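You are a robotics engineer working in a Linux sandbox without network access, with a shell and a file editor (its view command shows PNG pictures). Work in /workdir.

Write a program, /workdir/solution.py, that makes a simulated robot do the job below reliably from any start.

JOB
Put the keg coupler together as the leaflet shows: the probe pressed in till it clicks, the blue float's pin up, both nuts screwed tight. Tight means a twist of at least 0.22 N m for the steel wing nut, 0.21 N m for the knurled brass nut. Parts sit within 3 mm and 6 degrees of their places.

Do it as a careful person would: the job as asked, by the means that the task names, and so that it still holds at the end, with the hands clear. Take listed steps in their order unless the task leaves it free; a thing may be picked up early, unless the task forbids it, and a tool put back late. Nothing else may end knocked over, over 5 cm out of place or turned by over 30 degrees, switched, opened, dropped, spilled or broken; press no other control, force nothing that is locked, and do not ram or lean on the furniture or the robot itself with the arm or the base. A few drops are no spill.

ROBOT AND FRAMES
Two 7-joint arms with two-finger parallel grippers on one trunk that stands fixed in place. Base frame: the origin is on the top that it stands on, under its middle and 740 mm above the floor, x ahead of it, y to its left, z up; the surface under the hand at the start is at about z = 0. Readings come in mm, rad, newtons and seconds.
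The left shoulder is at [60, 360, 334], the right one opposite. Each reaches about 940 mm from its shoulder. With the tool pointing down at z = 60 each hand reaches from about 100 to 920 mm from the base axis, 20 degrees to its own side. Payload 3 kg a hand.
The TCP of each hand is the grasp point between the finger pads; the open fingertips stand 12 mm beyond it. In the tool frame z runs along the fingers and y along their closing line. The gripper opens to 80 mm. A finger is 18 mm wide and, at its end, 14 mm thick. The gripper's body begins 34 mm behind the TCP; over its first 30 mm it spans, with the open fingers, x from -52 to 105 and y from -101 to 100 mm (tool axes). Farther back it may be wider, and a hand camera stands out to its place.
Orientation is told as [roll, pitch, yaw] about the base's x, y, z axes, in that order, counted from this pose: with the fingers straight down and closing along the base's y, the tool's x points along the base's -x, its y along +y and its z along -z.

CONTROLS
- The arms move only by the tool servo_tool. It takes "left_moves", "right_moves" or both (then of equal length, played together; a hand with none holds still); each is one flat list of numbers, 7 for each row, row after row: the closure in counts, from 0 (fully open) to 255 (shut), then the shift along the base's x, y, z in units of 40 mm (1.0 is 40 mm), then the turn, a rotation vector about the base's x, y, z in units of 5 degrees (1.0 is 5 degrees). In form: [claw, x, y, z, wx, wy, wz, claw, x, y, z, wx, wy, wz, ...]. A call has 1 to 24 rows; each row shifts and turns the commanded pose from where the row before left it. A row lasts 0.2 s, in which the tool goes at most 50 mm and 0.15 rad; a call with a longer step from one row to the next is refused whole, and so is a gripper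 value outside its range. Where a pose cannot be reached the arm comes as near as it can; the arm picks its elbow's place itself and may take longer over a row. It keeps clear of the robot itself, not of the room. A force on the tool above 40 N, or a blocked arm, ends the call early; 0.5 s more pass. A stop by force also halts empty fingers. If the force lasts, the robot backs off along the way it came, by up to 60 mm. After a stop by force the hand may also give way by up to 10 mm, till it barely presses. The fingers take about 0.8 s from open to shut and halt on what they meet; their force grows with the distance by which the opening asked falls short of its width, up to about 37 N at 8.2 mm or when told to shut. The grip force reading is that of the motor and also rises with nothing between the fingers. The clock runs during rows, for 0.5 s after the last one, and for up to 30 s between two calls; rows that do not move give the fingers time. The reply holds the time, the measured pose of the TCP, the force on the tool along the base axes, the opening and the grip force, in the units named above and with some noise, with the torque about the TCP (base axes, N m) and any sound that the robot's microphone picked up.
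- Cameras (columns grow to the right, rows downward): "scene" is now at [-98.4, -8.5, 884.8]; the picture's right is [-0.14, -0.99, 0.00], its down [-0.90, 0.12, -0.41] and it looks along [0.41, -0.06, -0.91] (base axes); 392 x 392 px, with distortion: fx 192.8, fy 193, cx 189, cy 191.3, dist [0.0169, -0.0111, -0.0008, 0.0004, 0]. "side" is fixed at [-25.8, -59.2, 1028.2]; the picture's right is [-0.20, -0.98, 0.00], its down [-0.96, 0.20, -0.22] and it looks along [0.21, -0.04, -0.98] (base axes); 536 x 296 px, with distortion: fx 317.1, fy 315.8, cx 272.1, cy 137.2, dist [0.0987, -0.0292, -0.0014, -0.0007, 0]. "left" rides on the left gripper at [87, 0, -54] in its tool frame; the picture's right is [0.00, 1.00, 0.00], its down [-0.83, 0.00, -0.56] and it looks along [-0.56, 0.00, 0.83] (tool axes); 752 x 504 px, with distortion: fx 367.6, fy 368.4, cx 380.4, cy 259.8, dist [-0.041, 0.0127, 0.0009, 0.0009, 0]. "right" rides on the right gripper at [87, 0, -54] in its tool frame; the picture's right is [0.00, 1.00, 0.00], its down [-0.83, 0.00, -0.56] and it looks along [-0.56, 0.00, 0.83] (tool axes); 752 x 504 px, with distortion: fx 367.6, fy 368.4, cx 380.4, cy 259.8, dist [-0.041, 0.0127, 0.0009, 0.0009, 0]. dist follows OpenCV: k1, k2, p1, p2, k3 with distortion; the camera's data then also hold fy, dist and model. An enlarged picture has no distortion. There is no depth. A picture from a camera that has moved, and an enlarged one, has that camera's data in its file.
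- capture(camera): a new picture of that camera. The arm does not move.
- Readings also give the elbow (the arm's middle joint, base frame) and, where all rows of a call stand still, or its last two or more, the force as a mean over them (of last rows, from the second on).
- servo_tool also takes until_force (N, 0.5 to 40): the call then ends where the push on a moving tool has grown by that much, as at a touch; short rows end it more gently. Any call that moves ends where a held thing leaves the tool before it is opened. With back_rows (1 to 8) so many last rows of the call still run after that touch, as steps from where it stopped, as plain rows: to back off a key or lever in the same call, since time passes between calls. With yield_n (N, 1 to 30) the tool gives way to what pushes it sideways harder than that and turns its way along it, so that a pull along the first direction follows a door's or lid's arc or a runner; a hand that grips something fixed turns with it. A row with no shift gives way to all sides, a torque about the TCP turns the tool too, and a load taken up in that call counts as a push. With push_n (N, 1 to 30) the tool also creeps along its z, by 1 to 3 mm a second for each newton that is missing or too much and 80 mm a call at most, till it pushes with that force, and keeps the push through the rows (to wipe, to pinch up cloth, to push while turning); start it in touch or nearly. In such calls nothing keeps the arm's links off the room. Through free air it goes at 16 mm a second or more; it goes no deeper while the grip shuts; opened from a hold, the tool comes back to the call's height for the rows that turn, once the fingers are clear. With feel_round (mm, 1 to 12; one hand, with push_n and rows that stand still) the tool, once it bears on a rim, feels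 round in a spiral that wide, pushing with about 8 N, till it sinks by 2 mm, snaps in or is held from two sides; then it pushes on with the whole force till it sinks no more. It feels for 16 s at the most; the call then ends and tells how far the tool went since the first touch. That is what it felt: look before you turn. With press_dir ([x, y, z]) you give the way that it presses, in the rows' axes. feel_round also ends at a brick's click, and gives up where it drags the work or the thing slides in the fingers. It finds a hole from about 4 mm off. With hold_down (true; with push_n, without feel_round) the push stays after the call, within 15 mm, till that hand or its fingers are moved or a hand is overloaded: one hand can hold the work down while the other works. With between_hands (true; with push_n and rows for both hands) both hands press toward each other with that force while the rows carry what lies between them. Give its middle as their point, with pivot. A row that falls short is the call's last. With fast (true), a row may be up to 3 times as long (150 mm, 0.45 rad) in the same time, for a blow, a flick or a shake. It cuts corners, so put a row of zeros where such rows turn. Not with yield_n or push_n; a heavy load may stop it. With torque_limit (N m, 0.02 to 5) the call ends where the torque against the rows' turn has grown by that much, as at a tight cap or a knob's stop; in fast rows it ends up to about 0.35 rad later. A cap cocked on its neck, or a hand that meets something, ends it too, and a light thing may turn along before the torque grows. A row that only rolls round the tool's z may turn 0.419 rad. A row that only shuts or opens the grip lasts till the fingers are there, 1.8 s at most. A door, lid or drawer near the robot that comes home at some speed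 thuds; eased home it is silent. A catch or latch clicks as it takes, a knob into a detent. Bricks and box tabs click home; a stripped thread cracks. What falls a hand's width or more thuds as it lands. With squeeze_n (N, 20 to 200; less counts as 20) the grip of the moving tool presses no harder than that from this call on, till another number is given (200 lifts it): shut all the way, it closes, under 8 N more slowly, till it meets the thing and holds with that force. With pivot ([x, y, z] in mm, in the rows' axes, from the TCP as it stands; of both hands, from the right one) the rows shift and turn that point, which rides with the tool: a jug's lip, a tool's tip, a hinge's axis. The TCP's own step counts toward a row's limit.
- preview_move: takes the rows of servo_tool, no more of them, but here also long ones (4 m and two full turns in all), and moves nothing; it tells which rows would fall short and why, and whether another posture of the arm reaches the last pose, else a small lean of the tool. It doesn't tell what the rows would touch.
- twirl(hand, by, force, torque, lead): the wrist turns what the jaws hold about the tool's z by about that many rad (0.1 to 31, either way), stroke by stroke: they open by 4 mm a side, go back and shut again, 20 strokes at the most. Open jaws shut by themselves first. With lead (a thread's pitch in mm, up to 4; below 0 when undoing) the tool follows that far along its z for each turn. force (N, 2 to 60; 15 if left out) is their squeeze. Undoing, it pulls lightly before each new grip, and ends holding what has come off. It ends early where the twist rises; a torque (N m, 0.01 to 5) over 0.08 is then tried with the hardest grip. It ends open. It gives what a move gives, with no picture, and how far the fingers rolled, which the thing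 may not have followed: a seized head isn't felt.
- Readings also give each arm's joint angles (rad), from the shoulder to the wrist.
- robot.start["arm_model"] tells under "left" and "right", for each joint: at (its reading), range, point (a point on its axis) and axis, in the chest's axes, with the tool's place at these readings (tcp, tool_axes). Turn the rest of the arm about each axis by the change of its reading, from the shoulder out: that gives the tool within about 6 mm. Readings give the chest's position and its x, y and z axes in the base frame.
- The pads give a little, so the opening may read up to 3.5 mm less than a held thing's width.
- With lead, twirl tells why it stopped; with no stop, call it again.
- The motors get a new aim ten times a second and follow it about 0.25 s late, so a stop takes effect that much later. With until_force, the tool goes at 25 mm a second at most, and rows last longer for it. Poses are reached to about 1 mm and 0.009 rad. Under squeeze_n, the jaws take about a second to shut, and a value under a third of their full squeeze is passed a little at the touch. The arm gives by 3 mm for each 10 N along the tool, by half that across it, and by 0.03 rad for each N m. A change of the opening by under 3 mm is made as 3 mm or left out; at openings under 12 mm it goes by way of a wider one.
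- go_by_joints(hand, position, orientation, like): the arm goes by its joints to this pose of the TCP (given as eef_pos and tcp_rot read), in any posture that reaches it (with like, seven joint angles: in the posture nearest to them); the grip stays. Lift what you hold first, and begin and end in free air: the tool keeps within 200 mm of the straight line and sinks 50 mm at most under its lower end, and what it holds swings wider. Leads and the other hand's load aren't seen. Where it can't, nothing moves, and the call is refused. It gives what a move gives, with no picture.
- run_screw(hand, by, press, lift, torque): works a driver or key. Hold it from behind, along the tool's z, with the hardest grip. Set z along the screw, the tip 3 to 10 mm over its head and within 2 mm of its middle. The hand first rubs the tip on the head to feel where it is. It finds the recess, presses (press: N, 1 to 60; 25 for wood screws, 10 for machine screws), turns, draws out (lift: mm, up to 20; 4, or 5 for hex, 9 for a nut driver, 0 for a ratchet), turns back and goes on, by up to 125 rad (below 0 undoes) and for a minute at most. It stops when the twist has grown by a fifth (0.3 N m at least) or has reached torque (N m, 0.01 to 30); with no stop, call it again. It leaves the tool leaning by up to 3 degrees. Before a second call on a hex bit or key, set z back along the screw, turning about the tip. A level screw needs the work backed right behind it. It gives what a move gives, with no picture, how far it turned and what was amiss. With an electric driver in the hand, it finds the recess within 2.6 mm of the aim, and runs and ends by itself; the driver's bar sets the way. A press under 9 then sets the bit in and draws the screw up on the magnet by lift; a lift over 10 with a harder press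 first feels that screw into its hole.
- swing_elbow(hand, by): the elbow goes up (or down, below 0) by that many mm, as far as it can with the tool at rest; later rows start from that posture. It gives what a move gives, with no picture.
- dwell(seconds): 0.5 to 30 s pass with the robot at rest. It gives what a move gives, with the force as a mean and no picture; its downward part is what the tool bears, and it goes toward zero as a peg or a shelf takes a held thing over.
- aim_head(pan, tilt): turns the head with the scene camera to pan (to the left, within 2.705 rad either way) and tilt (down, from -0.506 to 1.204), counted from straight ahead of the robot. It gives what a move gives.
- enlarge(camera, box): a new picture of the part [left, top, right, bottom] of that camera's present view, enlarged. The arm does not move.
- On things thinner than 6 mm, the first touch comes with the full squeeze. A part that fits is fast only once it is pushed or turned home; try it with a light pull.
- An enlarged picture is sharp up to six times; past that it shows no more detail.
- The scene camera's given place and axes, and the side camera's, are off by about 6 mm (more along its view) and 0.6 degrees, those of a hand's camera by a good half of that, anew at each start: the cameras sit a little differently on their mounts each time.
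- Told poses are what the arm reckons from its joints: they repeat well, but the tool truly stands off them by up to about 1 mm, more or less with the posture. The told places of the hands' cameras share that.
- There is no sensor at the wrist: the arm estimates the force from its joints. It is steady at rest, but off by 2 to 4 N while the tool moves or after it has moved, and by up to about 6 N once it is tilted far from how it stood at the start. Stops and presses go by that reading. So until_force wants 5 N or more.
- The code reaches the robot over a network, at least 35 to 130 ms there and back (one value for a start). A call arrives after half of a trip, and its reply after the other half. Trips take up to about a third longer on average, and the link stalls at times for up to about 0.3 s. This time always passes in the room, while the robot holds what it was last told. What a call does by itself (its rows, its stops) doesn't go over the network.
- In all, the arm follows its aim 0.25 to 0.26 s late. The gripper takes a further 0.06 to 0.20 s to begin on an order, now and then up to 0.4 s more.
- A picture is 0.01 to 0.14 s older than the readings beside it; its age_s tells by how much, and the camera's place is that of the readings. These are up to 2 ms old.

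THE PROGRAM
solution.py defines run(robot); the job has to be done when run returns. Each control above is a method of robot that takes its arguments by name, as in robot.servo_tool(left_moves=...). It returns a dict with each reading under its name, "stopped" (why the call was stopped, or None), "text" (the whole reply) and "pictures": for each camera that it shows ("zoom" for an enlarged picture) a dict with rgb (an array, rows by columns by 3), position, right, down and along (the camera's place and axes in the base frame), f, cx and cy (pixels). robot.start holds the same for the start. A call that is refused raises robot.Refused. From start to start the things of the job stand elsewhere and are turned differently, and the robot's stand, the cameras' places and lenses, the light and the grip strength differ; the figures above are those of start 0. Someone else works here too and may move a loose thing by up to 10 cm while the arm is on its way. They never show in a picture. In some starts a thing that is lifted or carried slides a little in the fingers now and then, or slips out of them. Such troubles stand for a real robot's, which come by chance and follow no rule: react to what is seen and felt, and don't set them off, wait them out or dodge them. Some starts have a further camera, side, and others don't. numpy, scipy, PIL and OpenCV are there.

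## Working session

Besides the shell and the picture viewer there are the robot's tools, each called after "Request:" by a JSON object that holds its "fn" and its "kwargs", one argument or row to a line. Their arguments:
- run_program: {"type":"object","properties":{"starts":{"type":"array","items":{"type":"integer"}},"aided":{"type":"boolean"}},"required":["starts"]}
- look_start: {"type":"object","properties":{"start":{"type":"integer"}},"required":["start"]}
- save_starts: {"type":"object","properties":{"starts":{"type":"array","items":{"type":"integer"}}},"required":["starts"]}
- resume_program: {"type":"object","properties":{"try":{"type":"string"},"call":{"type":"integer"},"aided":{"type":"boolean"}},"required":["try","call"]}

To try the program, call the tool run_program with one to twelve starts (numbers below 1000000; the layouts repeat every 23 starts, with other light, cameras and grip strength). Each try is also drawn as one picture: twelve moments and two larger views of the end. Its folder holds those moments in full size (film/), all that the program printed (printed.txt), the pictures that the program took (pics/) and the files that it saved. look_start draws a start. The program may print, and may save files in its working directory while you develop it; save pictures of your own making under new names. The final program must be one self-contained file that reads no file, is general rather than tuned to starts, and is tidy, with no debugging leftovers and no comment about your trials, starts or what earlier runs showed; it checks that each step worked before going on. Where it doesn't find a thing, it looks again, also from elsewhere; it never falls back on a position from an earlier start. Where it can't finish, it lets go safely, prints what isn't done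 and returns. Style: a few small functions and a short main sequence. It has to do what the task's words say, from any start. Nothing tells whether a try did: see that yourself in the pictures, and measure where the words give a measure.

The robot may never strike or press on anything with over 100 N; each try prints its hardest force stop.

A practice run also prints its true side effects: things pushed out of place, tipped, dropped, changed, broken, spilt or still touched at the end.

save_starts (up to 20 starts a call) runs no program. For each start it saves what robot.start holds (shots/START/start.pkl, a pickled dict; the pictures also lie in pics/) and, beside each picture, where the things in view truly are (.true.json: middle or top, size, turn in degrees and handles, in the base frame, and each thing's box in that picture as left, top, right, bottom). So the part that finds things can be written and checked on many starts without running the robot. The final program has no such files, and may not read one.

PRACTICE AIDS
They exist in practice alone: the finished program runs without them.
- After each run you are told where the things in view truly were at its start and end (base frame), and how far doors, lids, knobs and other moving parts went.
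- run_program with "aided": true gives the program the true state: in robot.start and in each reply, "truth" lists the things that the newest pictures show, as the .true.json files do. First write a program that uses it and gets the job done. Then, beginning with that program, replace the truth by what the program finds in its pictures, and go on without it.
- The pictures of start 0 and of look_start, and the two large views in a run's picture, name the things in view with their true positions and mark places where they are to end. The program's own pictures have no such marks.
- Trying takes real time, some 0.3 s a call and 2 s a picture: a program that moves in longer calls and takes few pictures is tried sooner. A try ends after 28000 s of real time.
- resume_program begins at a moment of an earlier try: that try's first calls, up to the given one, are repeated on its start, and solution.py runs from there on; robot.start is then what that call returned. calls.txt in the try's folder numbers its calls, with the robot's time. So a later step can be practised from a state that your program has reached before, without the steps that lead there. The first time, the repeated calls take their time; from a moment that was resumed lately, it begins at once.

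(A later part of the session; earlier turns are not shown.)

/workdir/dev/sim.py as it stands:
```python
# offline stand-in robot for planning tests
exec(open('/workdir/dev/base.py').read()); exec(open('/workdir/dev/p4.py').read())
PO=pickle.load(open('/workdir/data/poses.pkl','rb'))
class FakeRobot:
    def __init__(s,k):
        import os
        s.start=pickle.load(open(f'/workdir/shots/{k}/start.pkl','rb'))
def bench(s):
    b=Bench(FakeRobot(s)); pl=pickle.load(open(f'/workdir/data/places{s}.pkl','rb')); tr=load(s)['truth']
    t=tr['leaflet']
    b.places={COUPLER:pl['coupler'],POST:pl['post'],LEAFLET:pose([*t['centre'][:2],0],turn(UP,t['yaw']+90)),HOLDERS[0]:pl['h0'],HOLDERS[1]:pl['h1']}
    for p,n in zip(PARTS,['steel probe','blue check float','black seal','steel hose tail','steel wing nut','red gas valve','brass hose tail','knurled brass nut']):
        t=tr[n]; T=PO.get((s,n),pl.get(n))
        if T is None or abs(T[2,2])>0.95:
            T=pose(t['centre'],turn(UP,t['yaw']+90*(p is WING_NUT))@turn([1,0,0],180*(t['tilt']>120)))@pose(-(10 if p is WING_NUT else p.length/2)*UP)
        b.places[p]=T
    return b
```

```bash
cd /workdir/dev; cat p5.py; cat x_log.py; cat mk res
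```

```text
# ---------------------------------------------------------------- the job

SEATED = np.diag([1.5, 1.5, 1.5, 0.05, 0.05, 0.05])         # how far a fitted part's pose may be off
FEELERS = np.vstack([0 * UP, *(r * spokes(np.array([0, 3, 1, 4, 2, 5]) * np.pi / 3 + r) for r in (1.2, 2.3))])


class Job(Bench):
    """The steps of the assembly."""

    def seat(self, part):
        """The pose at which a part comes to rest on its base."""
        base = SEATS[part].base
        return pose([*base.crown.middle(self.places[base])[:2], SEATS[part].height])

    def take(self, part):
        """Grips a part and lifts it; gives the hand."""
        for _ in range(3):
            planned, (hand, way) = self.places[part], self.approach(self.plan_to_take(part))
            T, score = locate(part, planned, self.examine(hand, part, planned, 8), 8)
            if score < FAINT:
                del self.places[part]
                raise Trouble("it is not where it was")
            T = self.places[part] = spun(T, planned, 0.01 if part.round else 180)
            above, near, tool = tools = T @ np.linalg.inv(planned) @ way.tools
            if np.abs(tools - way.tools).max() < 6 and hand_gaps(tools, way.width, self.things(part)).min() > 0:
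                break
        else:
            raise Trouble("its place is unclear")
        del self.places[part]
        hand.servo(near, rests=1)
        for back in (8, 0):
            if hand.servo(tool @ pose(-back * UP), step=4, rests=1, until_force=10):
                break
        if np.linalg.norm((tool - hand.tool)[:3, 3]) > 4:
            raise Trouble("something is in the way of the fingers")
        hand.open(way.thickness - 2.5 if part.soft else 0)
        hand.part, hand.bias = part, 0
        hand.grip = np.linalg.inv(hand.tool) @ turned(T, way.turn, apply(tool, part.depth * UP))
        hand.servo(shifted(hand.tool, 5 * UP), step=5)
        hand.servo(shifted(above, 5 * UP), rests=1)
        self.check_grip(hand)
        return hand

    def check_grip(self, hand):
        """Measures how the part sits between the fingers now.

        One view tells distance badly: as long as the part has not slid across the view, its distance is kept.
        """
        part, before, across = hand.part, hand.tool @ hand.grip, np.arange(-8, 8.1)
        view, axes = hand.look(part.middle(before), part.size + 5), hand.tool[:3, :3].T
        if part.soft and hand.width > 1.5 * part.radius:
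            squash = np.diag([1, min(hand.width / 2 / part.radius, 1), 1, 1])
            view.matrix = view.matrix @ hand.tool @ squash @ np.linalg.inv(hand.tool)
        pivot, normal = apply(hand.tool, part.depth * UP), np.cross(before[:3, 2], axes[1])
        skewed = [turned(before, skew, pivot, normal) for skew in (0, -4, 4, -8, 8)]
        starts = [turned(T, pitch, part.middle(T), axes[1]) for T in skewed for pitch in range(-24, 25, 3)]
        starts = search(part, starts, lattice(across, [0], across) @ axes, [view], 1)[:4]
        freedom = np.diag([2, 1, 2, 0.1 if part.soft else 0.04, 0.1, 0.05]) @ np.kron(np.eye(2), axes)
        (T, score), slid = best_fit(part, skewed, [view], freedom), best_fit(part, starts, [view], freedom)
        T, score = slid if slid[1] > 1.1 * score else (T, score)
        if score < 0.18 or not hand.holds():
            raise Trouble("it is not properly in the fingers")
        ray, change = unit(part.middle(T) - view.eye), part.middle(T) - part.middle(before)
        if abs(change @ np.cross(ray, axes[1])) < 1.5:
            hand.bias = change @ ray
        hand.grip = np.linalg.inv(hand.tool) @ spun(shifted(T, -hand.bias * ray), before, 0.01 if part.round else 180)

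    def let_go(self, hand, width):
        self.places[hand.part], hand.part = hand.tool @ hand.grip, None
        hand.open(width)
        hand.withdraw()

    def lay(self, hand, unseen=False):
        """Lays the held part on the table, to be gripped anew; it has to be searched for if it may not rest there."""
        part, (_, way) = hand.part, self.approach(self.plan([hand], self.ways_to_lay(hand)))
        hand.servo(way.tools[1], step=3, until_force=8)
        self.let_go(hand, way.width)
        if unseen or part.bottom(self.places[part]) > 6 or min(abs(tilt_of(self.places[part]) - part.tilts)) > 5:
            del self.places[part]

    def put(self, hand):
        """Puts the held part in its seat; with a grip that does not allow this, it is laid down instead."""
        part, base = hand.part, SEATS[hand.part].base
        for _ in range(3):
            grip, plan = hand.grip, self.plan([hand], self.ways_to_put(hand, self.seat(part)))
            if plan[0] > 25:
                return self.lay(hand)
            self.delivered.add(part)
            _, way = self.approach(plan)
            if hand.tool[2, 2] < -0.8:
                self.check_base(hand, base)
            self.check_grip(hand)
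            if np.abs(part.solid(hand.grip) - part.solid(grip)).max() < 3:
                break
        tool = spun(pose([*self.seat(part)[:2, 3], 0]), hand.tool @ hand.grip) @ np.linalg.inv(hand.grip)
        self.insert(hand, tool, self.places[base][2, 3] + base.length, (way.tools[-1] @ grip)[2, 3] - 3)
        self.let_go(hand, way.width)

    def check_base(self, hand, base):
        """Measures the base again with the hand that is going to put something on it."""
        T = self.places[base]
        T, score = best_fit(base.crown, [T], self.examine(hand, base.crown, T, 6), SEATED)
        if score > 0.25 and np.linalg.norm(base.crown.middle(T) - base.crown.middle(self.places[base])) < 2.5:
            self.places[base] = T if base in PARTS else pose([*base.middle(T)[:2], 0])
        elif base in self.fitted:
            self.fitted.remove(base)
            raise Trouble("the %s under it has to be looked at again" % base.name)

    def insert(self, hand, tool, entry, depth):
        """Lowers the held part's foot past the entry height to the depth, feeling round where it does not go in.

        A nut follows its hose tail first and the axis of its thread later.
        """
        def at(height, aside=0):
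            return shifted(tool, aside + height * UP + drift * np.interp(entry - height, [20, 30], [0, 1]))

        top, drift = entry + 2, (self.places[SEATS[hand.part].socket] - self.seat(hand.part))[:3, 3] * [1, 1, 0]
        for height in (entry + 12, entry + 6):
            hand.servo(at(height), rests=1)
        for aside in FEELERS:
            hand.servo(at(top, aside), rests=1)
            for height in np.linspace(top, depth - 1, 2 + int((top - depth) / 12))[1:]:
                if hand.servo(at(height, aside), step=1.2, until_force=10):
                    break
            top = (hand.tool @ hand.grip)[2, 3] + 2.5
            if top < depth + 4.5:
                return
            hand.servo(shifted(hand.tool, 2.5 * UP))
        raise Trouble("it does not go in")

    def sits(self, part, height):
        """Looks whether a part sits in its place with its foot down to this height, and else where it is near by."""
        seat, crown, across = shifted(self.places[SEATS[part].socket], height * UP), part.crown, np.arange(-4, 4.1)
        T = self.places[part] = seat
        views, lowest = self.inspect(crown, seat), (SEATS[part].home or height) - height - 2.5
        if part is FLOAT:
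            seen = crown.painted(seat, views) > 0.4
        else:
            T = locate(crown, seat, views, 3)[0]
            starts = [T @ pose(rotation=turn(axis, tilt)) for axis in spokes(np.arange(8) * np.pi / 4) for tilt in (1, 7, 14, 22)]
            starts = search(crown, starts, lattice(across, across, np.arange(lowest, 6.5)), views, 1)[:4]
            T, score = best_fit(crown, [T, *starts], views, SEATED, 1)
            self.places[part], seen = T, score > FAINT
        if not seen:
            del self.places[part]
        x, y, z = crown.middle(T) - crown.middle(seat)
        return seen and np.hypot(x, y) < 2.4 and lowest < z < 2.4 and tilt_of(T) < 5

    def settled(self, part):
        """Whether a part that was brought to its seat sits in it; a soft one that lies askew gets a push."""
        seat = self.seat(part)
        if np.linalg.norm((self.places.get(part, seat) - seat)[:3, 3]) > 40:
            return False
        if self.sits(part, seat[2, 3]):
            return True
        if not (part.soft and part in self.places):
            return False
        self.push(part, 10)
        return self.sits(part, seat[2, 3])

    def mount(self, part):
        """Finds a part, puts it in its seat and sees that it is there."""
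        socket, base = SEATS[part][:2]
        if base in PARTS and base not in self.fitted:
            self.mount(base)
        self.fitted.discard(part)
        for _ in range(4):
            if part in self.delivered and self.settled(part):
                return self.fitted.add(part)
            if part not in self.places or socket not in self.places:
                self.survey(part)
            try:
                self.put(self.take(part))
            except Trouble:
                self.places.pop(part, None)
                raise
        raise Trouble("it is not in its place yet")

    def push(self, part, force):
        """Pushes down on a part with the shut fingers; tells whether it clicked."""
        top = np.r_[self.seat(part)[:2, 3], part.solid(self.places[part])[:, 2].max()]
        ways = [Way(0, [pose(top + up * UP, pointing(yaw)) for up in (45, 15)], 0) for yaw in range(0, 360, 20)]
        hand, way = self.approach(self.plan(self.hands, ways, part))
        hand.servo(way.tools[1], rests=1)
        hand.servo(shifted(way.tools[1], -18 * UP), step=0.8, until_force=force)
        clicked = "snap" in hand.text or "click" in hand.text
        hand.withdraw()
        return clicked

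    def press(self, part):
        """Presses a part in till it clicks."""
        if not (self.push(part, 26) or self.push(part, 32)):
            raise Trouble("it does not click")
        if not self.sits(part, SEATS[part].home):
            raise Trouble("it is not home")

    def tighten(self, nut):
        """Screws a nut down with the longest strokes that there is room for, and sees that it is home."""
        if nut not in self.places or nut not in self.fitted:
            self.mount(nut)
        socket, _, _, home = SEATS[nut]
        centre, width = self.places[socket][:3, 3] + (home + nut.length + 3.5) * UP, 44 if nut.round else 76
        ways = [Way(400 / stroke, [pose(centre + 45 * UP, pointing(yaw))] +
                    [pose(centre, pointing(yaw - share * stroke)) for share in np.linspace(0, 1, 9)], width, turn=stroke)
                for yaw in range(0, 360, 10) for stroke in ((180, 120, 90, 60, 40) if nut.round else (180,))]
        hand, way = self.approach(self.plan(self.hands, ways, nut))
        wings = heading(self.places.pop(nut), 1)
        if hand.servo(way.tools[1], step=5, until_force=10):
            raise Trouble("something is in the way of the fingers")
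        self.wind(hand, way, nut, wings)
        hand.withdraw()
        if not self.sits(nut, home):
            raise Trouble("it is not home")

    def wind(self, hand, way, nut, wings):
        """Turns a nut round by round, till after two rounds in a row it has borne more than the twist asked for.

        Wings stop the fingers; on a round nut they slide, so its twist is tried apart.
        """
        def angle():
            return (heading(way.tools[1]) - heading(hand.tool) + 90) % 360 - 90

        def grip(at):
            hand.screw(-angle(), fast=True, rests=1)
            hand.servo(way.tools[1], rests=1)
            hand.screw(at, fast=True, rests=1)
            hand.open(0)
            if abs(hand.width - 2 * nut.radius) > 4:
                raise Trouble("the fingers do not sit on the hub")

        hub, proofs = 0 if nut.round else heading(way.tools[1]) - wings - 15, 0
        for _ in range(9):
            for _ in range(360 // way.turn):
                grip(0 if nut.round else (hub + 10) % 180 - 10)
                tight = "asked" in hand.screw(way.turn - angle(), torque_limit=0.7)
                hub = angle() - 15 * tight
                hand.open(way.width)
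                if tight:
                    break
            if nut.round:
                grip(0)
                tight = "asked" in hand.read(self.robot.twirl(hand=hand.name, by=0.3, force=60, torque=0.25, lead=PITCH))
                hand.open(way.width)
            proofs = proofs + 1 if tight else 0
            if proofs == 2:
                return
        raise Trouble("it does not get tight")

    def recover(self):
        """Gets the hands empty and out of narrow places."""
        for hand in self.hands:
            hand.move(rests=2)
            if hand.part and not hand.holds():
                hand.part = None
            if not hand.part and hand.holds():
                hand.open(min(hand.width + 12, 80))
            hand.withdraw()
            if hand.part:
                self.lay(hand, unseen=hand.part.soft)

    def attempt(self, step, *parts):
        """Tries a step till it works; tells whether it did."""
        for _ in range(15):
            try:
                self.recover()
                step(*parts)
                return True
            except (Trouble, self.robot.Refused) as trouble:
                print(step.__name__, *(part.name for part in parts), "-", trouble)
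                self.failed += [self.way.tools[-1]] if self.way else []
        return False

    def finish(self):
        for hand in self.hands:
            self.park(hand)


def run(robot):
    job = Job(robot)
    steps = [(job.mount, PROBE), (job.press, PROBE), (job.mount, FLOAT), (job.mount, SEAL), (job.mount, STEEL_TAIL),
             (job.mount, WING_NUT), (job.tighten, WING_NUT), (job.mount, VALVE), (job.mount, BRASS_TAIL),
             (job.mount, BRASS_NUT), (job.tighten, BRASS_NUT)]
    job.attempt(job.prepare)
    while steps and job.attempt(*steps[0]):
        del steps[0]
    job.attempt(job.finish)
    print("Not done: " + ", ".join(step.__name__ + " " + part.name for step, part in steps) if steps else "Done.")


import pickle,time,os,sys
np.set_printoptions(precision=2,suppress=True,linewidth=200)
GO=[]; REAL={}; LOG=[]; NOTES=[]; STATE={'calls':0,'t':0,'job':None,'truth':None}
NAMES={v:k for k,v in list(globals().items()) if isinstance(v,Shape)}; NAMES.update({HOLDERS[0]:'H0',HOLDERS[1]:'H1'})
SH={v:k for k,v in NAMES.items()}
for _p in PARTS:
    if _p.crown is not _p: NAMES[_p.crown]=NAMES[_p]+'.crown'
def note(*a):
    f=lambda v: NAMES.get(v,'?') if isinstance(v,Shape) else v.name[0].upper() if isinstance(v,Hand) else (f'{v[:3,3].round(1)}{v[:3,2].round(2)}' if isinstance(v,np.ndarray) and v.shape==(4,4) else (round(float(v),2) if isinstance(v,(float,np.floating)) else v))
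    open('notes.txt','a').write('[%d c%d] %s\n'%(len(LOG),STATE['calls'],' '.join(str(f(v)) for v in a)))
    NOTES.append((len(LOG),[NAMES.get(v) if isinstance(v,Shape) else v.name if isinstance(v,Hand) else str(v) if isinstance(v,Exception) else v for v in a]))
class Spy:
    def __init__(s,robot): s.robot=robot; s.start=robot.start; s.Refused=robot.Refused
    def __getattr__(s,n):
        def call(**k):
            who=[]; f=sys._getframe(1)
            while f and len(who)<7:
                if f.f_code.co_name not in ('w','servo','picture','<listcomp>'): who.append(f.f_code.co_name)
                f=f.f_back
            who='<'.join(who[:3])
            t0=time.time()
            try: r=getattr(s.robot,n)(**k)
            except s.Refused as e:
                note('REFUSED',n,who,e,k.get('hand'),np.array(k.get('position',0)),np.array(k.get('like',0)),'from',*[h.q for h in STATE['job'].hands]); raise
            if n=='go_by_joints':
                d=np.abs(np.array(r[k['hand']+'_joint angles'])-k['like']).max(); q0=STATE['job'].hands[k['hand']=='right'].q
                GO.append((q0,k['like'],r[k['hand']+'_joint angles'],r['time_s']-STATE['t']))
                if d>0.15: note('POSTURE off',d,who)
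            STATE['calls']+=1; REAL[n]=REAL.get(n,np.zeros(2))+[1,time.time()-t0]
            if r.get('truth') and n in('capture','enlarge'): STATE['truth']=r['truth']
            if 'time_s' in r and n not in ('capture','enlarge'):
                h=k.get('hand') or ('left' if 'left_moves' in k else 'right'); STATE['t']=r['time_s']
                ex=[l for l in r['text'].split('\n') if not l.startswith(('left_','right_','left joints','right joints','time_s','chest','head','stops so far'))]
                open('moves.txt','a').write('c%d %.0f r%.1f %s %s %s w%s g%s F%s Mz%s %s\n'%(STATE['calls'],r['time_s'],time.time()-t0,who,h[0],r[h+'_eef_pos'],r[h+'_width'],r[h+'_grip_force'],r[h+'_wrist_force'],r[h+'_moment'][2],' | '.join(ex)[:200]))
                ex=[l for l in ex if ('asked' not in l or 'torque' in l) and l.strip()]
                if ex: note('EVENT',who,' | '.join(ex)[:220])
            return r
        return call
_picture=Hand.picture
def picture(self,box=None):
    c=_picture(self,box)
    LOG.append(dict(c,rgb=cv2.imencode('.jpg',c['rgb'],[cv2.IMWRITE_JPEG_QUALITY,97,cv2.IMWRITE_JPEG_SAMPLING_FACTOR,cv2.IMWRITE_JPEG_SAMPLING_FACTOR_444])[1],cam=self.name,box=box,tool=self.tool.copy(),width=self.width,mount=self.mount.copy(),truth=STATE['truth']))
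    return c
Hand.picture=picture
_look=Hand.look
def look(self,*a,**k):
    v=_look(self,*a,**k); v.entry=LOG[-1]; return v
Hand.look=look
KEY=dict(zip(PARTS,['probe','float','seal','steel hose','wing','valve','brass hose','brass nut']))
def truth(shape,T):
    p=SH.get(NAMES[shape].split('.')[0])
    for t in (STATE['truth'] or []) if p in KEY else []:
        if KEY[p] in t['name'] and 'centre' in t: return 'err%s tilt%d'%((p.middle(T)-t['centre']).round(1),t['tilt'])
    return ''
def logged(fn,tag):
    def w(shape,T0,views,*a):
        T,share=fn(shape,T0,views,*a); f=sys._getframe(1); who=f.f_code.co_name
        if who in('<genexpr>','<listcomp>'): who=f.f_back.f_code.co_name
        if who in ('locate','settle','calibrate') or shape not in NAMES: return T,share
        if who=='find_part' and len(views)>1 or who=='sits' and tag=='loc': return T,share
        if isinstance(T0,list): T0=T0[0]
        for v in views:
            if hasattr(v,'entry'): v.entry.setdefault('fits',[]).append((NAMES[shape],T,share,who))
        if who=='check_grip': STATE['shares'].append(round(share,2))
        else: note(who,tag,shape,T,'d%s'%(shape.middle(T)-shape.middle(T0)).round(1),'v%d'%len(views),share,'p%.2f'%shape.painted(T,views),truth(shape,T))
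        return T,share
    return w
best_fit=logged(best_fit,'fit'); locate=logged(locate,'loc')
def wrap(cls,name):
    def deco(g):
        f=getattr(cls,name)
        def w(self,*a,**k): return g(f,self,*a,**k)
        w.__name__=name; setattr(cls,name,w)
    return deco
@wrap(Job,'check_grip')
def w(f,b,h):
    G=h.grip; STATE['shares']=[]
    try: f(b,h)
    finally: note('grip',h.part,h,h.grip,'d%s'%(h.part.middle(h.grip)-h.part.middle(G)).round(1),'bias',h.bias,'w',h.width,[float(x) for x in STATE['shares']],truth(h.part,h.tool@h.grip))
@wrap(Bench,'approach')
def w(f,b,plan):
    who=sys._getframe(2).f_code.co_name
    if who!='inspect' or plan[0]>6: note('plan',who,plan[1],plan[0],*([plan[2].tools[-1],'w',plan[2].width,'t',plan[2].turn] if plan[1] else []))
    return f(b,plan)
@wrap(Job,'insert')
def w(f,b,h,tool,entry,depth):
    c=STATE['calls']
    try: f(b,h,tool,entry,depth)
    finally: note('insert',h.part,'entry',entry,'depth',depth,'off',(h.tool-tool)[:2,3].round(1),'foot',(h.tool@h.grip)[2,3],'calls',STATE['calls']-c)
@wrap(Job,'sits')
def w(f,b,p,z):
    r=f(b,p,z)
    if not r: note('NOT SEATED',p)
    return r
@wrap(Job,'recover')
def w(f,b):
    e=sys._getframe(2).f_locals; STATE['job']=b
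    note('STEP' if e['_']==0 else 'RETRY',e['step'].__name__,*e['parts'],'t',STATE['t'])
    pickle.dump(state(b),open('c%d.pkl'%STATE['calls'],'wb'))
    return f(b)
_painted=Shape.painted
def painted(self,T,views):
    r=_painted(self,T,views)
    if self is FLOAT.crown:
        note('float',r)
        for v in views: v.entry.setdefault('fits',[]).append(('FLOAT.crown',T,r,'sits'))
    return r
Shape.painted=painted
_ti=Trouble.__init__
def ti(self,*a): note('TROUBLE',*a); _ti(self,*a)
Trouble.__init__=ti
def state(b):
    return dict(lens={h.name:dict(h.lens,rgb=0) for h in b.hands},places={NAMES[k]:v for k,v in b.places.items()},fitted=[NAMES[k] for k in b.fitted],delivered=[NAMES[k] for k in b.delivered],
        hands=[dict(mount=h.mount,opening=h.opening,part=NAMES.get(h.part),grip=h.grip,bias=h.bias,refuge=h.refuge) for h in b.hands])
def restore(b,path):
    d=pickle.load(open('/workdir/runs/'+path,'rb'))
    b.places={SH[k]:v for k,v in d['places'].items()}; b.fitted={SH[k] for k in d['fitted']}; b.delivered={SH[k] for k in d.get('delivered',[])}
    for h,e in zip(b.hands,d['hands']):
        h.__dict__.update(e); h.part=SH.get(h.part); h.lens=d['lens'][h.name]
_run=run
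def run(robot):
    t=time.time()
    try: _run(Spy(robot))
    finally:
        note('END real',time.time()-t,'cpu',time.process_time(),'robot',STATE['t'],{k:v.round().tolist() for k,v in REAL.items()})
        pickle.dump(dict(state(STATE['job']),log=LOG,notes=NOTES,go=GO,truth=robot.start.get('truth')),open('log.pkl','wb'))
#!/bin/sh
cd /workdir/dev; cat p1.py p2.py p2b.py p3.py p4.py p5.py "$@" > /workdir/solution.py; python3 -m pyflakes /workdir/solution.py 2>/dev/null; python3 -m py_compile /workdir/solution.py
#!/bin/sh
# res RUN CALL STEP PART
cd /workdir/dev; d=$(cd ../runs; ls -d $1* | head -1); echo "RESUME=['$d/c$2.pkl',('$3','$4')]" > /tmp/res.py; shift 4; ./mk x_log.py /tmp/res.py x_res.py "$@"
```

```bash
cd /workdir/runs; ls | tail -14; for s in 134 135; do grep -n -i "force" 037_start$s/notes.txt | cut -c1-260 | head -5; done; cat ../dev/ed.py; cat ../dev/e_route.py; cat ../dev/par
```

```text
036_start125
036_start126
037_start127
037_start128
037_start129
037_start130
037_start131
037_start132
037_start133
037_start134
037_start135
037_start136
037_start137
037_start138
87:[68 c380] EVENT move<insert<put stopped in row 8 (right hand): the force on the tool passed its limit at 40 N (the readings are from after the stop); the commanded pose is now the measured one
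100:[76 c455] EVENT move<insert<put stopped in row 5 (left hand): the force on the tool passed its limit at 40 N (the readings are from after the stop); the commanded pose is now the measured one
def sub(f,*pairs):
    f='/workdir/dev/'+f; s=open(f).read()
    for a,b in pairs:
        assert s.count(a)==1,(f,a,s.count(a))
        s=s.replace(a,b)
    open(f,'w').write(s)
def between(f,a,b,new):
    f='/workdir/dev/'+f; s=open(f).read(); i=s.index(a); j=s.index(b,i) if b else len(s)
    open(f,'w').write(s[:i]+new+s[j:])
exec(open('/workdir/dev/sim.py').read())
for s in map(int,sys.argv[1:]):
    b=Bench(FakeRobot(s)); out=[]; tot=0; t0=time.time(); N=0
    for _,tag,hn,q0,q,balls,w,p,G in pickle.load(open('/tmp/route%d.pkl'%s,'rb')):
        h=b.hands[hn=='right']; h.q,h.width,h.grip=q0,w,G; h.part=None if p is None else PARTS[p]; t=time.time()
        try:
            r=h.route(h.q,q,balls,True); pts=np.vstack([np.linspace(a,c,20) for a,c in zip([q0]+r,r)]); X=h.chain.forward(pts)[0][:,:3,3]
            L=np.linalg.norm(np.diff(X,axis=0),axis=1).sum()-np.linalg.norm(X[0]-X[-1]); tot+=L; N+=len(r)>1
            if L>700 or time.time()-t>2: out.append('%s %s n%d L%d %.0fs'%(tag,hn[0],len(r),L,time.time()-t))
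        except Trouble: out.append('%s %s FAIL'%(tag,hn[0]))
    print(s,'%.0fs'%(time.time()-t0),'detours',N,'extra',int(tot),'|'.join(out),flush=True)
#!/bin/bash
export OMP_NUM_THREADS=1; (python3 $1 0 2 4 6 8 10 12 14 16 18 20 22 > /tmp/a.txt 2>&1 &  python3 $1 1 3 5 7 9 11 13 15 17 19 21 > /tmp/b.txt 2>&1; wait); sort -n -s /tmp/a.txt /tmp/b.txt
```

```bash
cd /workdir/runs; sed -n 80,92p 037_start134/notes.txt | cut -c1-240; grep -E "^c3(7[4-9]|8[0-4]) " 037_start134/moves.txt | cut -c1-200; echo; sed -n 94,104p 037_start135/notes.txt | cut -c1-240; grep -E "^c4(49|5[0-9]) " 037_start135/moves.txt | cut -c1-200; echo; grep -h "insert VALVE" 03[467]*/notes.txt | cut -c1-120; cat ../dev/e_plan.py
```

```text
[62 c343] STEP mount VALVE t 591.2
[62 c345] plan take R 2.27 [206.6  59.   26.8][ 0.  0. -1.] w 33.0 t 0
[64 c359] take loc VALVE [205.8  60.3   0.4][0. 0. 1.] d[-0.8  1.2  0.1] v2 0.68 p0.94 err[-0.2  0.3  0.4] tilt0
[65 c366] grip VALVE R [ 0.  -0.1 26.7][-0.01  0.01 -1.  ] d[0.1 0.4 0.2] bias -1.47 w 16.9 [0.56, 0.56] err[-0.5  0.5  0.7] tilt0
[65 c366] plan put R 6.18 [ 330.  -110.3  105.2][-0.    0.01 -1.  ] w 26.9 t 0
[67 c374] check_base fit PORT [ 330.1 -109.8    0.1][-0.  0.  1.] d[0.  0.5 0.1] v2 0.58 p0.92 
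[68 c375] grip VALVE R [ 0.1 -0.1 26.8][-0.01  0.   -1.  ] d[0.1 0.  0.1] bias -1.7 w 16.9 [0.55, 0.55] err[0.3 0.4 0.8] tilt0
[68 c380] EVENT move<insert<put stopped in row 8 (right hand): the force on the tool passed its limit at 40 N (the readings are from after the stop); the commanded pose is now the measured one
[68 c380] insert VALVE entry 90.0 depth 75.5 off [-0.1  0.2] foot 75.6 calls 5
[70 c393] sits fit VALVE.crown [ 330.1 -109.9   76.1][-0.  0.  1.] d[0. 0. 0.] v2 0.63 p0.71 err[0.1 0.1 1.1] tilt0
[70 c393] STEP mount BRASS_TAIL t 671.4
[70 c395] plan take L 7.12 [ 156.1 -259.9   49.1][-0.4  -0.3  -0.87] w 23.2 t 0.0
[72 c403] take loc BRASS_TAIL [ 154.7 -259.9   21.7][0. 0. 1.] d[-0.2  0.9  0.3] v2 0.41 p0.47 err[0.7 0.1 1.5] tilt0
c374 644 r4.0 move<examine<check_base r [330.3, -110.8, 157.6] w16.9 g1.1 F[1.0, -0.6, 1.2] Mz0.23 
c376 646 r2.5 move<insert<put r [329.8, -110.0, 128.8] w16.9 g0.9 F[0.7, 0.0, 0.6] Mz0.2 
c377 647 r1.7 move<insert<put r [330.1, -109.0, 123.0] w16.9 g0.9 F[0.2, 1.3, 1.3] Mz0.2 
c378 648 r1.6 move<insert<put r [330.6, -110.3, 118.2] w16.9 g1.1 F[0.5, 0.8, 2.1] Mz0.23 
c379 650 r3.9 move<insert<put r [329.9, -109.8, 110.5] w16.9 g0.7 F[0.7, 2.3, 1.6] Mz0.25 
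c380 652 r3.0 move<insert<put r [329.9, -109.6, 102.4] w17.9 g11.2 F[1.2, 0.9, 1.3] Mz0.07 stopped in row 8 (right hand): the force on the tool passed its limit at 40 N (the readings are from after th
c381 653 r1.0 move<<genexpr><open r [329.9, -109.6, 102.3] w26.9 g0.0 F[1.1, 0.9, 1.5] Mz0.09 
c382 655 r1.4 move<withdraw<let_go r [329.8, -109.8, 156.8] w26.9 g0.1 F[1.2, 0.6, -1.2] Mz0.0 
c383 657 r1.5 travel<go<park r [414.7, -213.3, 386.4] w26.9 g0.0 F[0.6, -0.1, 1.5] Mz0.05 
c384 659 r1.6 travel<go<park r [277.0, -359.9, 603.9] w26.9 g0.0 F[1.5, 0.6, 0.6] Mz0.0 

[72 c407] find_part loc VALVE [ 316.7 -198.1    2.7][-0.85 -0.32  0.42] d[2.9 0.1 0.3] v1 0.71 p0.72 err[ 1.2 -0.3 -0.1] tilt65
[72 c407] plan take L 4.3 [ 301.8 -203.6   19. ][ 0.  0. -1.] w 33.0 t 0
[74 c418] take loc VALVE [ 315.5 -196.9    2.8][-0.85 -0.32  0.42] d[-1.1  1.2  0.2] v2 0.68 p0.81 err[0.  0.9 0. ] tilt65
[75 c425] grip VALVE L [-15.6   0.   17.5][ 0.87  0.   -0.49] d[0.3 0.  0.4] bias -1.95 w 18.4 [0.37, 0.37] err[ 0.5  0.  -0.1] tilt65
[75 c425] plan put L 4.63 [ 333.8 -116.4  104.2][-0.43  0.76 -0.49] w 28.4 t 0
[76 c429] grip VALVE L [-15.6   0.1  17.6][ 0.87  0.   -0.5 ] d[0. 0. 0.] bias -2.0 w 18.4 [0.43, 0.44] err[ 0.2 -0.1 -0.2] tilt5
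[76 c455] EVENT move<insert<put stopped in row 5 (left hand): the force on the tool passed its limit at 40 N (the readings are from after the stop); the commanded pose is now the measured one
[76 c471] TROUBLE it does not go in
[76 c471] insert VALVE entry 90.0 depth 79.0 off [0.8 1.2] foot 81.56 calls 42
[76 c471] RETRY mount VALVE t 791.8
[76 c473] plan lay L 5.03 [427.1 162.5  27.5][-0.81 -0.3  -0.5 ] w 32.4 t 0
c449 766 r2.3 move<insert<put l [333.1, -116.7, 103.5] w18.4 g9.0 F[-4.7, 0.8, -2.0] Mz-0.03 stopped in row 6 (left hand): the force on the tool changed by as much as was asked; the commanded pose now
c450 767 r1.2 move<insert<put l [332.7, -116.7, 105.8] w18.4 g9.8 F[-3.6, 2.5, -3.0] Mz0.05 
c451 768 r1.3 move<insert<put l [335.0, -115.8, 105.9] w18.4 g9.4 F[-3.7, 1.8, -2.6] Mz0.0 
c452 769 r2.2 move<insert<put l [334.5, -116.2, 103.5] w18.4 g9.8 F[-4.2, 2.5, -1.9] Mz-0.05 stopped in row 5 (left hand): the force on the tool changed by as much as was asked; the commanded pose now
c453 770 r1.1 move<insert<put l [335.1, -116.3, 106.3] w18.4 g9.5 F[-3.4, 2.1, -3.7] Mz-0.12 
c454 771 r1.2 move<insert<put l [332.5, -115.0, 106.1] w18.4 g9.8 F[-0.5, 1.3, -0.4] Mz-0.12 
c455 773 r2.4 move<insert<put l [332.7, -115.7, 103.6] w18.4 g9.3 F[-2.7, 1.6, -3.6] Mz-0.12 stopped in row 5 (left hand): the force on the tool passed its limit at 40 N (the readings are from after t
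c456 773 r1.0 move<insert<put l [332.6, -115.7, 105.6] w18.4 g9.5 F[-2.6, 1.0, -4.8] Mz-0.1 
c457 774 r1.2 move<insert<put l [334.9, -117.1, 106.7] w18.4 g9.4 F[-4.5, 3.0, -1.7] Mz0.02 
c458 776 r2.4 move<insert<put l [335.6, -118.2, 103.7] w18.4 g9.2 F[-2.8, 1.2, -2.5] Mz0.12 stopped in row 6 (left hand): the force on the tool changed by as much as was asked; the commanded pose now 
c459 777 r0.9 move<insert<put l [335.8, -118.2, 105.7] w18.4 g9.7 F[-3.5, 1.0, -2.8] Mz-0.12 

[83 c479] insert VALVE entry 90.0 depth 76.0 off [ 0.6 -0.1] foot 76.03 calls 5
[80 c423] insert VALVE entry 90.0 depth 76.0 off [ 0.2 -0.5] foot 76.7 calls 5
[76 c392] insert VALVE entry 90.0 depth 76.0 off [ 0.5 -0. ] foot 75.98 calls 5
[68 c387] insert VALVE entry 90.0 depth 76.0 off [ 0.4 -0.1] foot 75.99 calls 5
[72 c387] insert VALVE entry 90.0 depth 76.0 off [ 0.2 -0.1] foot 75.52 calls 5
[160 c532] insert VALVE entry 90.0 depth 76.5 off [-0.3  0.1] foot 76.59 calls 5
[90 c487] insert VALVE entry 90.0 depth 77.0 off [1.7 0.3] foot 82.9 calls 34
[91 c471] insert VALVE entry 90.0 depth 81.0 off [ 0.3 -0.2] foot 82.52 calls 4
[119 c489] insert VALVE entry 90.0 depth 81.0 off [ 0.2 -0.2] foot 82.61 calls 4
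[76 c484] insert VALVE entry 90.0 depth 76.0 off [-0.1 -0.4] foot 76.76 calls 5
[67 c380] insert VALVE entry 90.0 depth 76.5 off [ 0.3 -0.2] foot 76.74 calls 5
[74 c420] insert VALVE entry 90.0 depth 76.5 off [ 0.6 -0.5] foot 76.9 calls 5
[78 c435] insert VALVE entry 90.0 depth 76.0 off [-0.   0.6] foot 75.66 calls 5
[87 c489] insert VALVE entry 90.0 depth 81.0 off [ 0.1 -0.4] foot 82.23 calls 4
[75 c420] insert VALVE entry 90.0 depth 75.5 off [0.1 0.2] foot 75.68 calls 5
[70 c385] insert VALVE entry 90.0 depth 76.0 off [ 0.2 -0.2] foot 76.36 calls 5
[106 c449] insert VALVE entry 90.0 depth 76.0 off [-0.  -0.1] foot 76.42 calls 5
[83 c395] insert VALVE entry 90.0 depth 76.5 off [0.7 0.5] foot 77.24 calls 5
[70 c387] insert VALVE entry 90.0 depth 75.5 off [-0.  -0.2] foot 76.3 calls 5
[79 c395] insert VALVE entry 90.0 depth 77.0 off [0.5 0.3] foot 77.8 calls 5
[68 c363] insert VALVE entry 90.0 depth 75.5 off [-0.2  0.6] foot 75.87 calls 5
[97 c438] insert VALVE entry 90.0 depth 76.5 off [ 0.8 -0.3] foot 77.53 calls 5
[83 c450] insert VALVE entry 90.0 depth 76.5 off [ 0.3 -0.1] foot 77.1 calls 5
[82 c490] insert VALVE entry 90.0 depth 76.0 off [-0.1 -0.1] foot 76.03 calls 5
[68 c377] insert VALVE entry 90.0 depth 75.5 off [0.6 0.3] foot 75.47 calls 5
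[68 c380] insert VALVE entry 90.0 depth 76.0 off [0.2 0. ] foot 75.39 calls 5
[70 c400] insert VALVE entry 90.0 depth 75.5 off [ 0.9 -0.2] foot 75.6 calls 5
[90 c489] insert VALVE entry 90.0 depth 80.5 off [-0.5 -0.5] foot 82.08 calls 4
[145 c616] insert VALVE entry 90.0 depth 76.0 off [-0.1  0.3] foot 76.31 calls 5
[68 c380] insert VALVE entry 90.0 depth 75.5 off [-0.1  0.2] foot 75.6 calls 5
[76 c471] insert VALVE entry 90.0 depth 79.0 off [0.8 1.2] foot 81.56 calls 42
[89 c534] insert VALVE entry 90.0 depth 75.5 off [0.5 0.2] foot 75.78 calls 5
[160 c641] insert VALVE entry 90.0 depth 75.5 off [ 0.1 -0.6] foot 75.61 calls 5
exec(open('/workdir/dev/sim.py').read())
for s in map(int,sys.argv[1:]):
    b=bench(s); out=[]; t=time.time()
    b.places[BORE]=b.places[COUPLER]; b.places[PORT]=b.places[COUPLER]@pose([0,-60,0])
    for h in b.hands:
        h.q=PARKED; h.tool=h.chain.forward(PARKED[None])[0][0]
    first=dict(b.places)
    for p in PARTS:
        c,h,w,q=b.plan_to_take(p); n=p.name.split()[-1]; S=SEATS[p]; seat=shifted(b.places[S.socket],S.height*UP)
        if c>9 and p is not PROBE:
            keep=b.places; b.places=dict(first); n+='(early %.0f)'%b.plan_to_take(p)[0]; b.places=keep
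        if h is None: out.append(n+' NONE')
        else:
            G=np.linalg.inv(w.tools[-1])@turned(b.places[p],w.turn,apply(w.tools[-1],p.depth*UP))
            lean=np.degrees(np.arctan2(G[0,2],-G[2,2]))
            gap=hand_gaps(w.tools,w.width,b.things(p)).min()
            del b.places[p]; h.part,h.grip,h.width=p,G,w.thickness-1
            c2,h2,w2,_=b.plan([h],b.ways_to_put(h,seat))
            put='put %.0f'%c2
            if h2 is None:
                c2,h2,w2,_=b.plan([h],b.ways_to_lay(h)); put='LAY %.0f'%c2
                if h2: put+=' t%d'%tilt_of(w2.tools[-1]@G)
            h.part=None
            if c>7 or c2>9 or p is PROBE: out.append('%s %.0f %s h%d l%d s%d w%d g%d %s'%(n,c,h.name[0],np.linalg.inv(G)[2,3],lean,w.turn,w.width-w.thickness,gap,put))
        b.places[p]=shifted(b.places[S.socket],(S.home or S.height)*UP)
    print(s,round(time.time()-t),' | '.join(out),flush=True)
```

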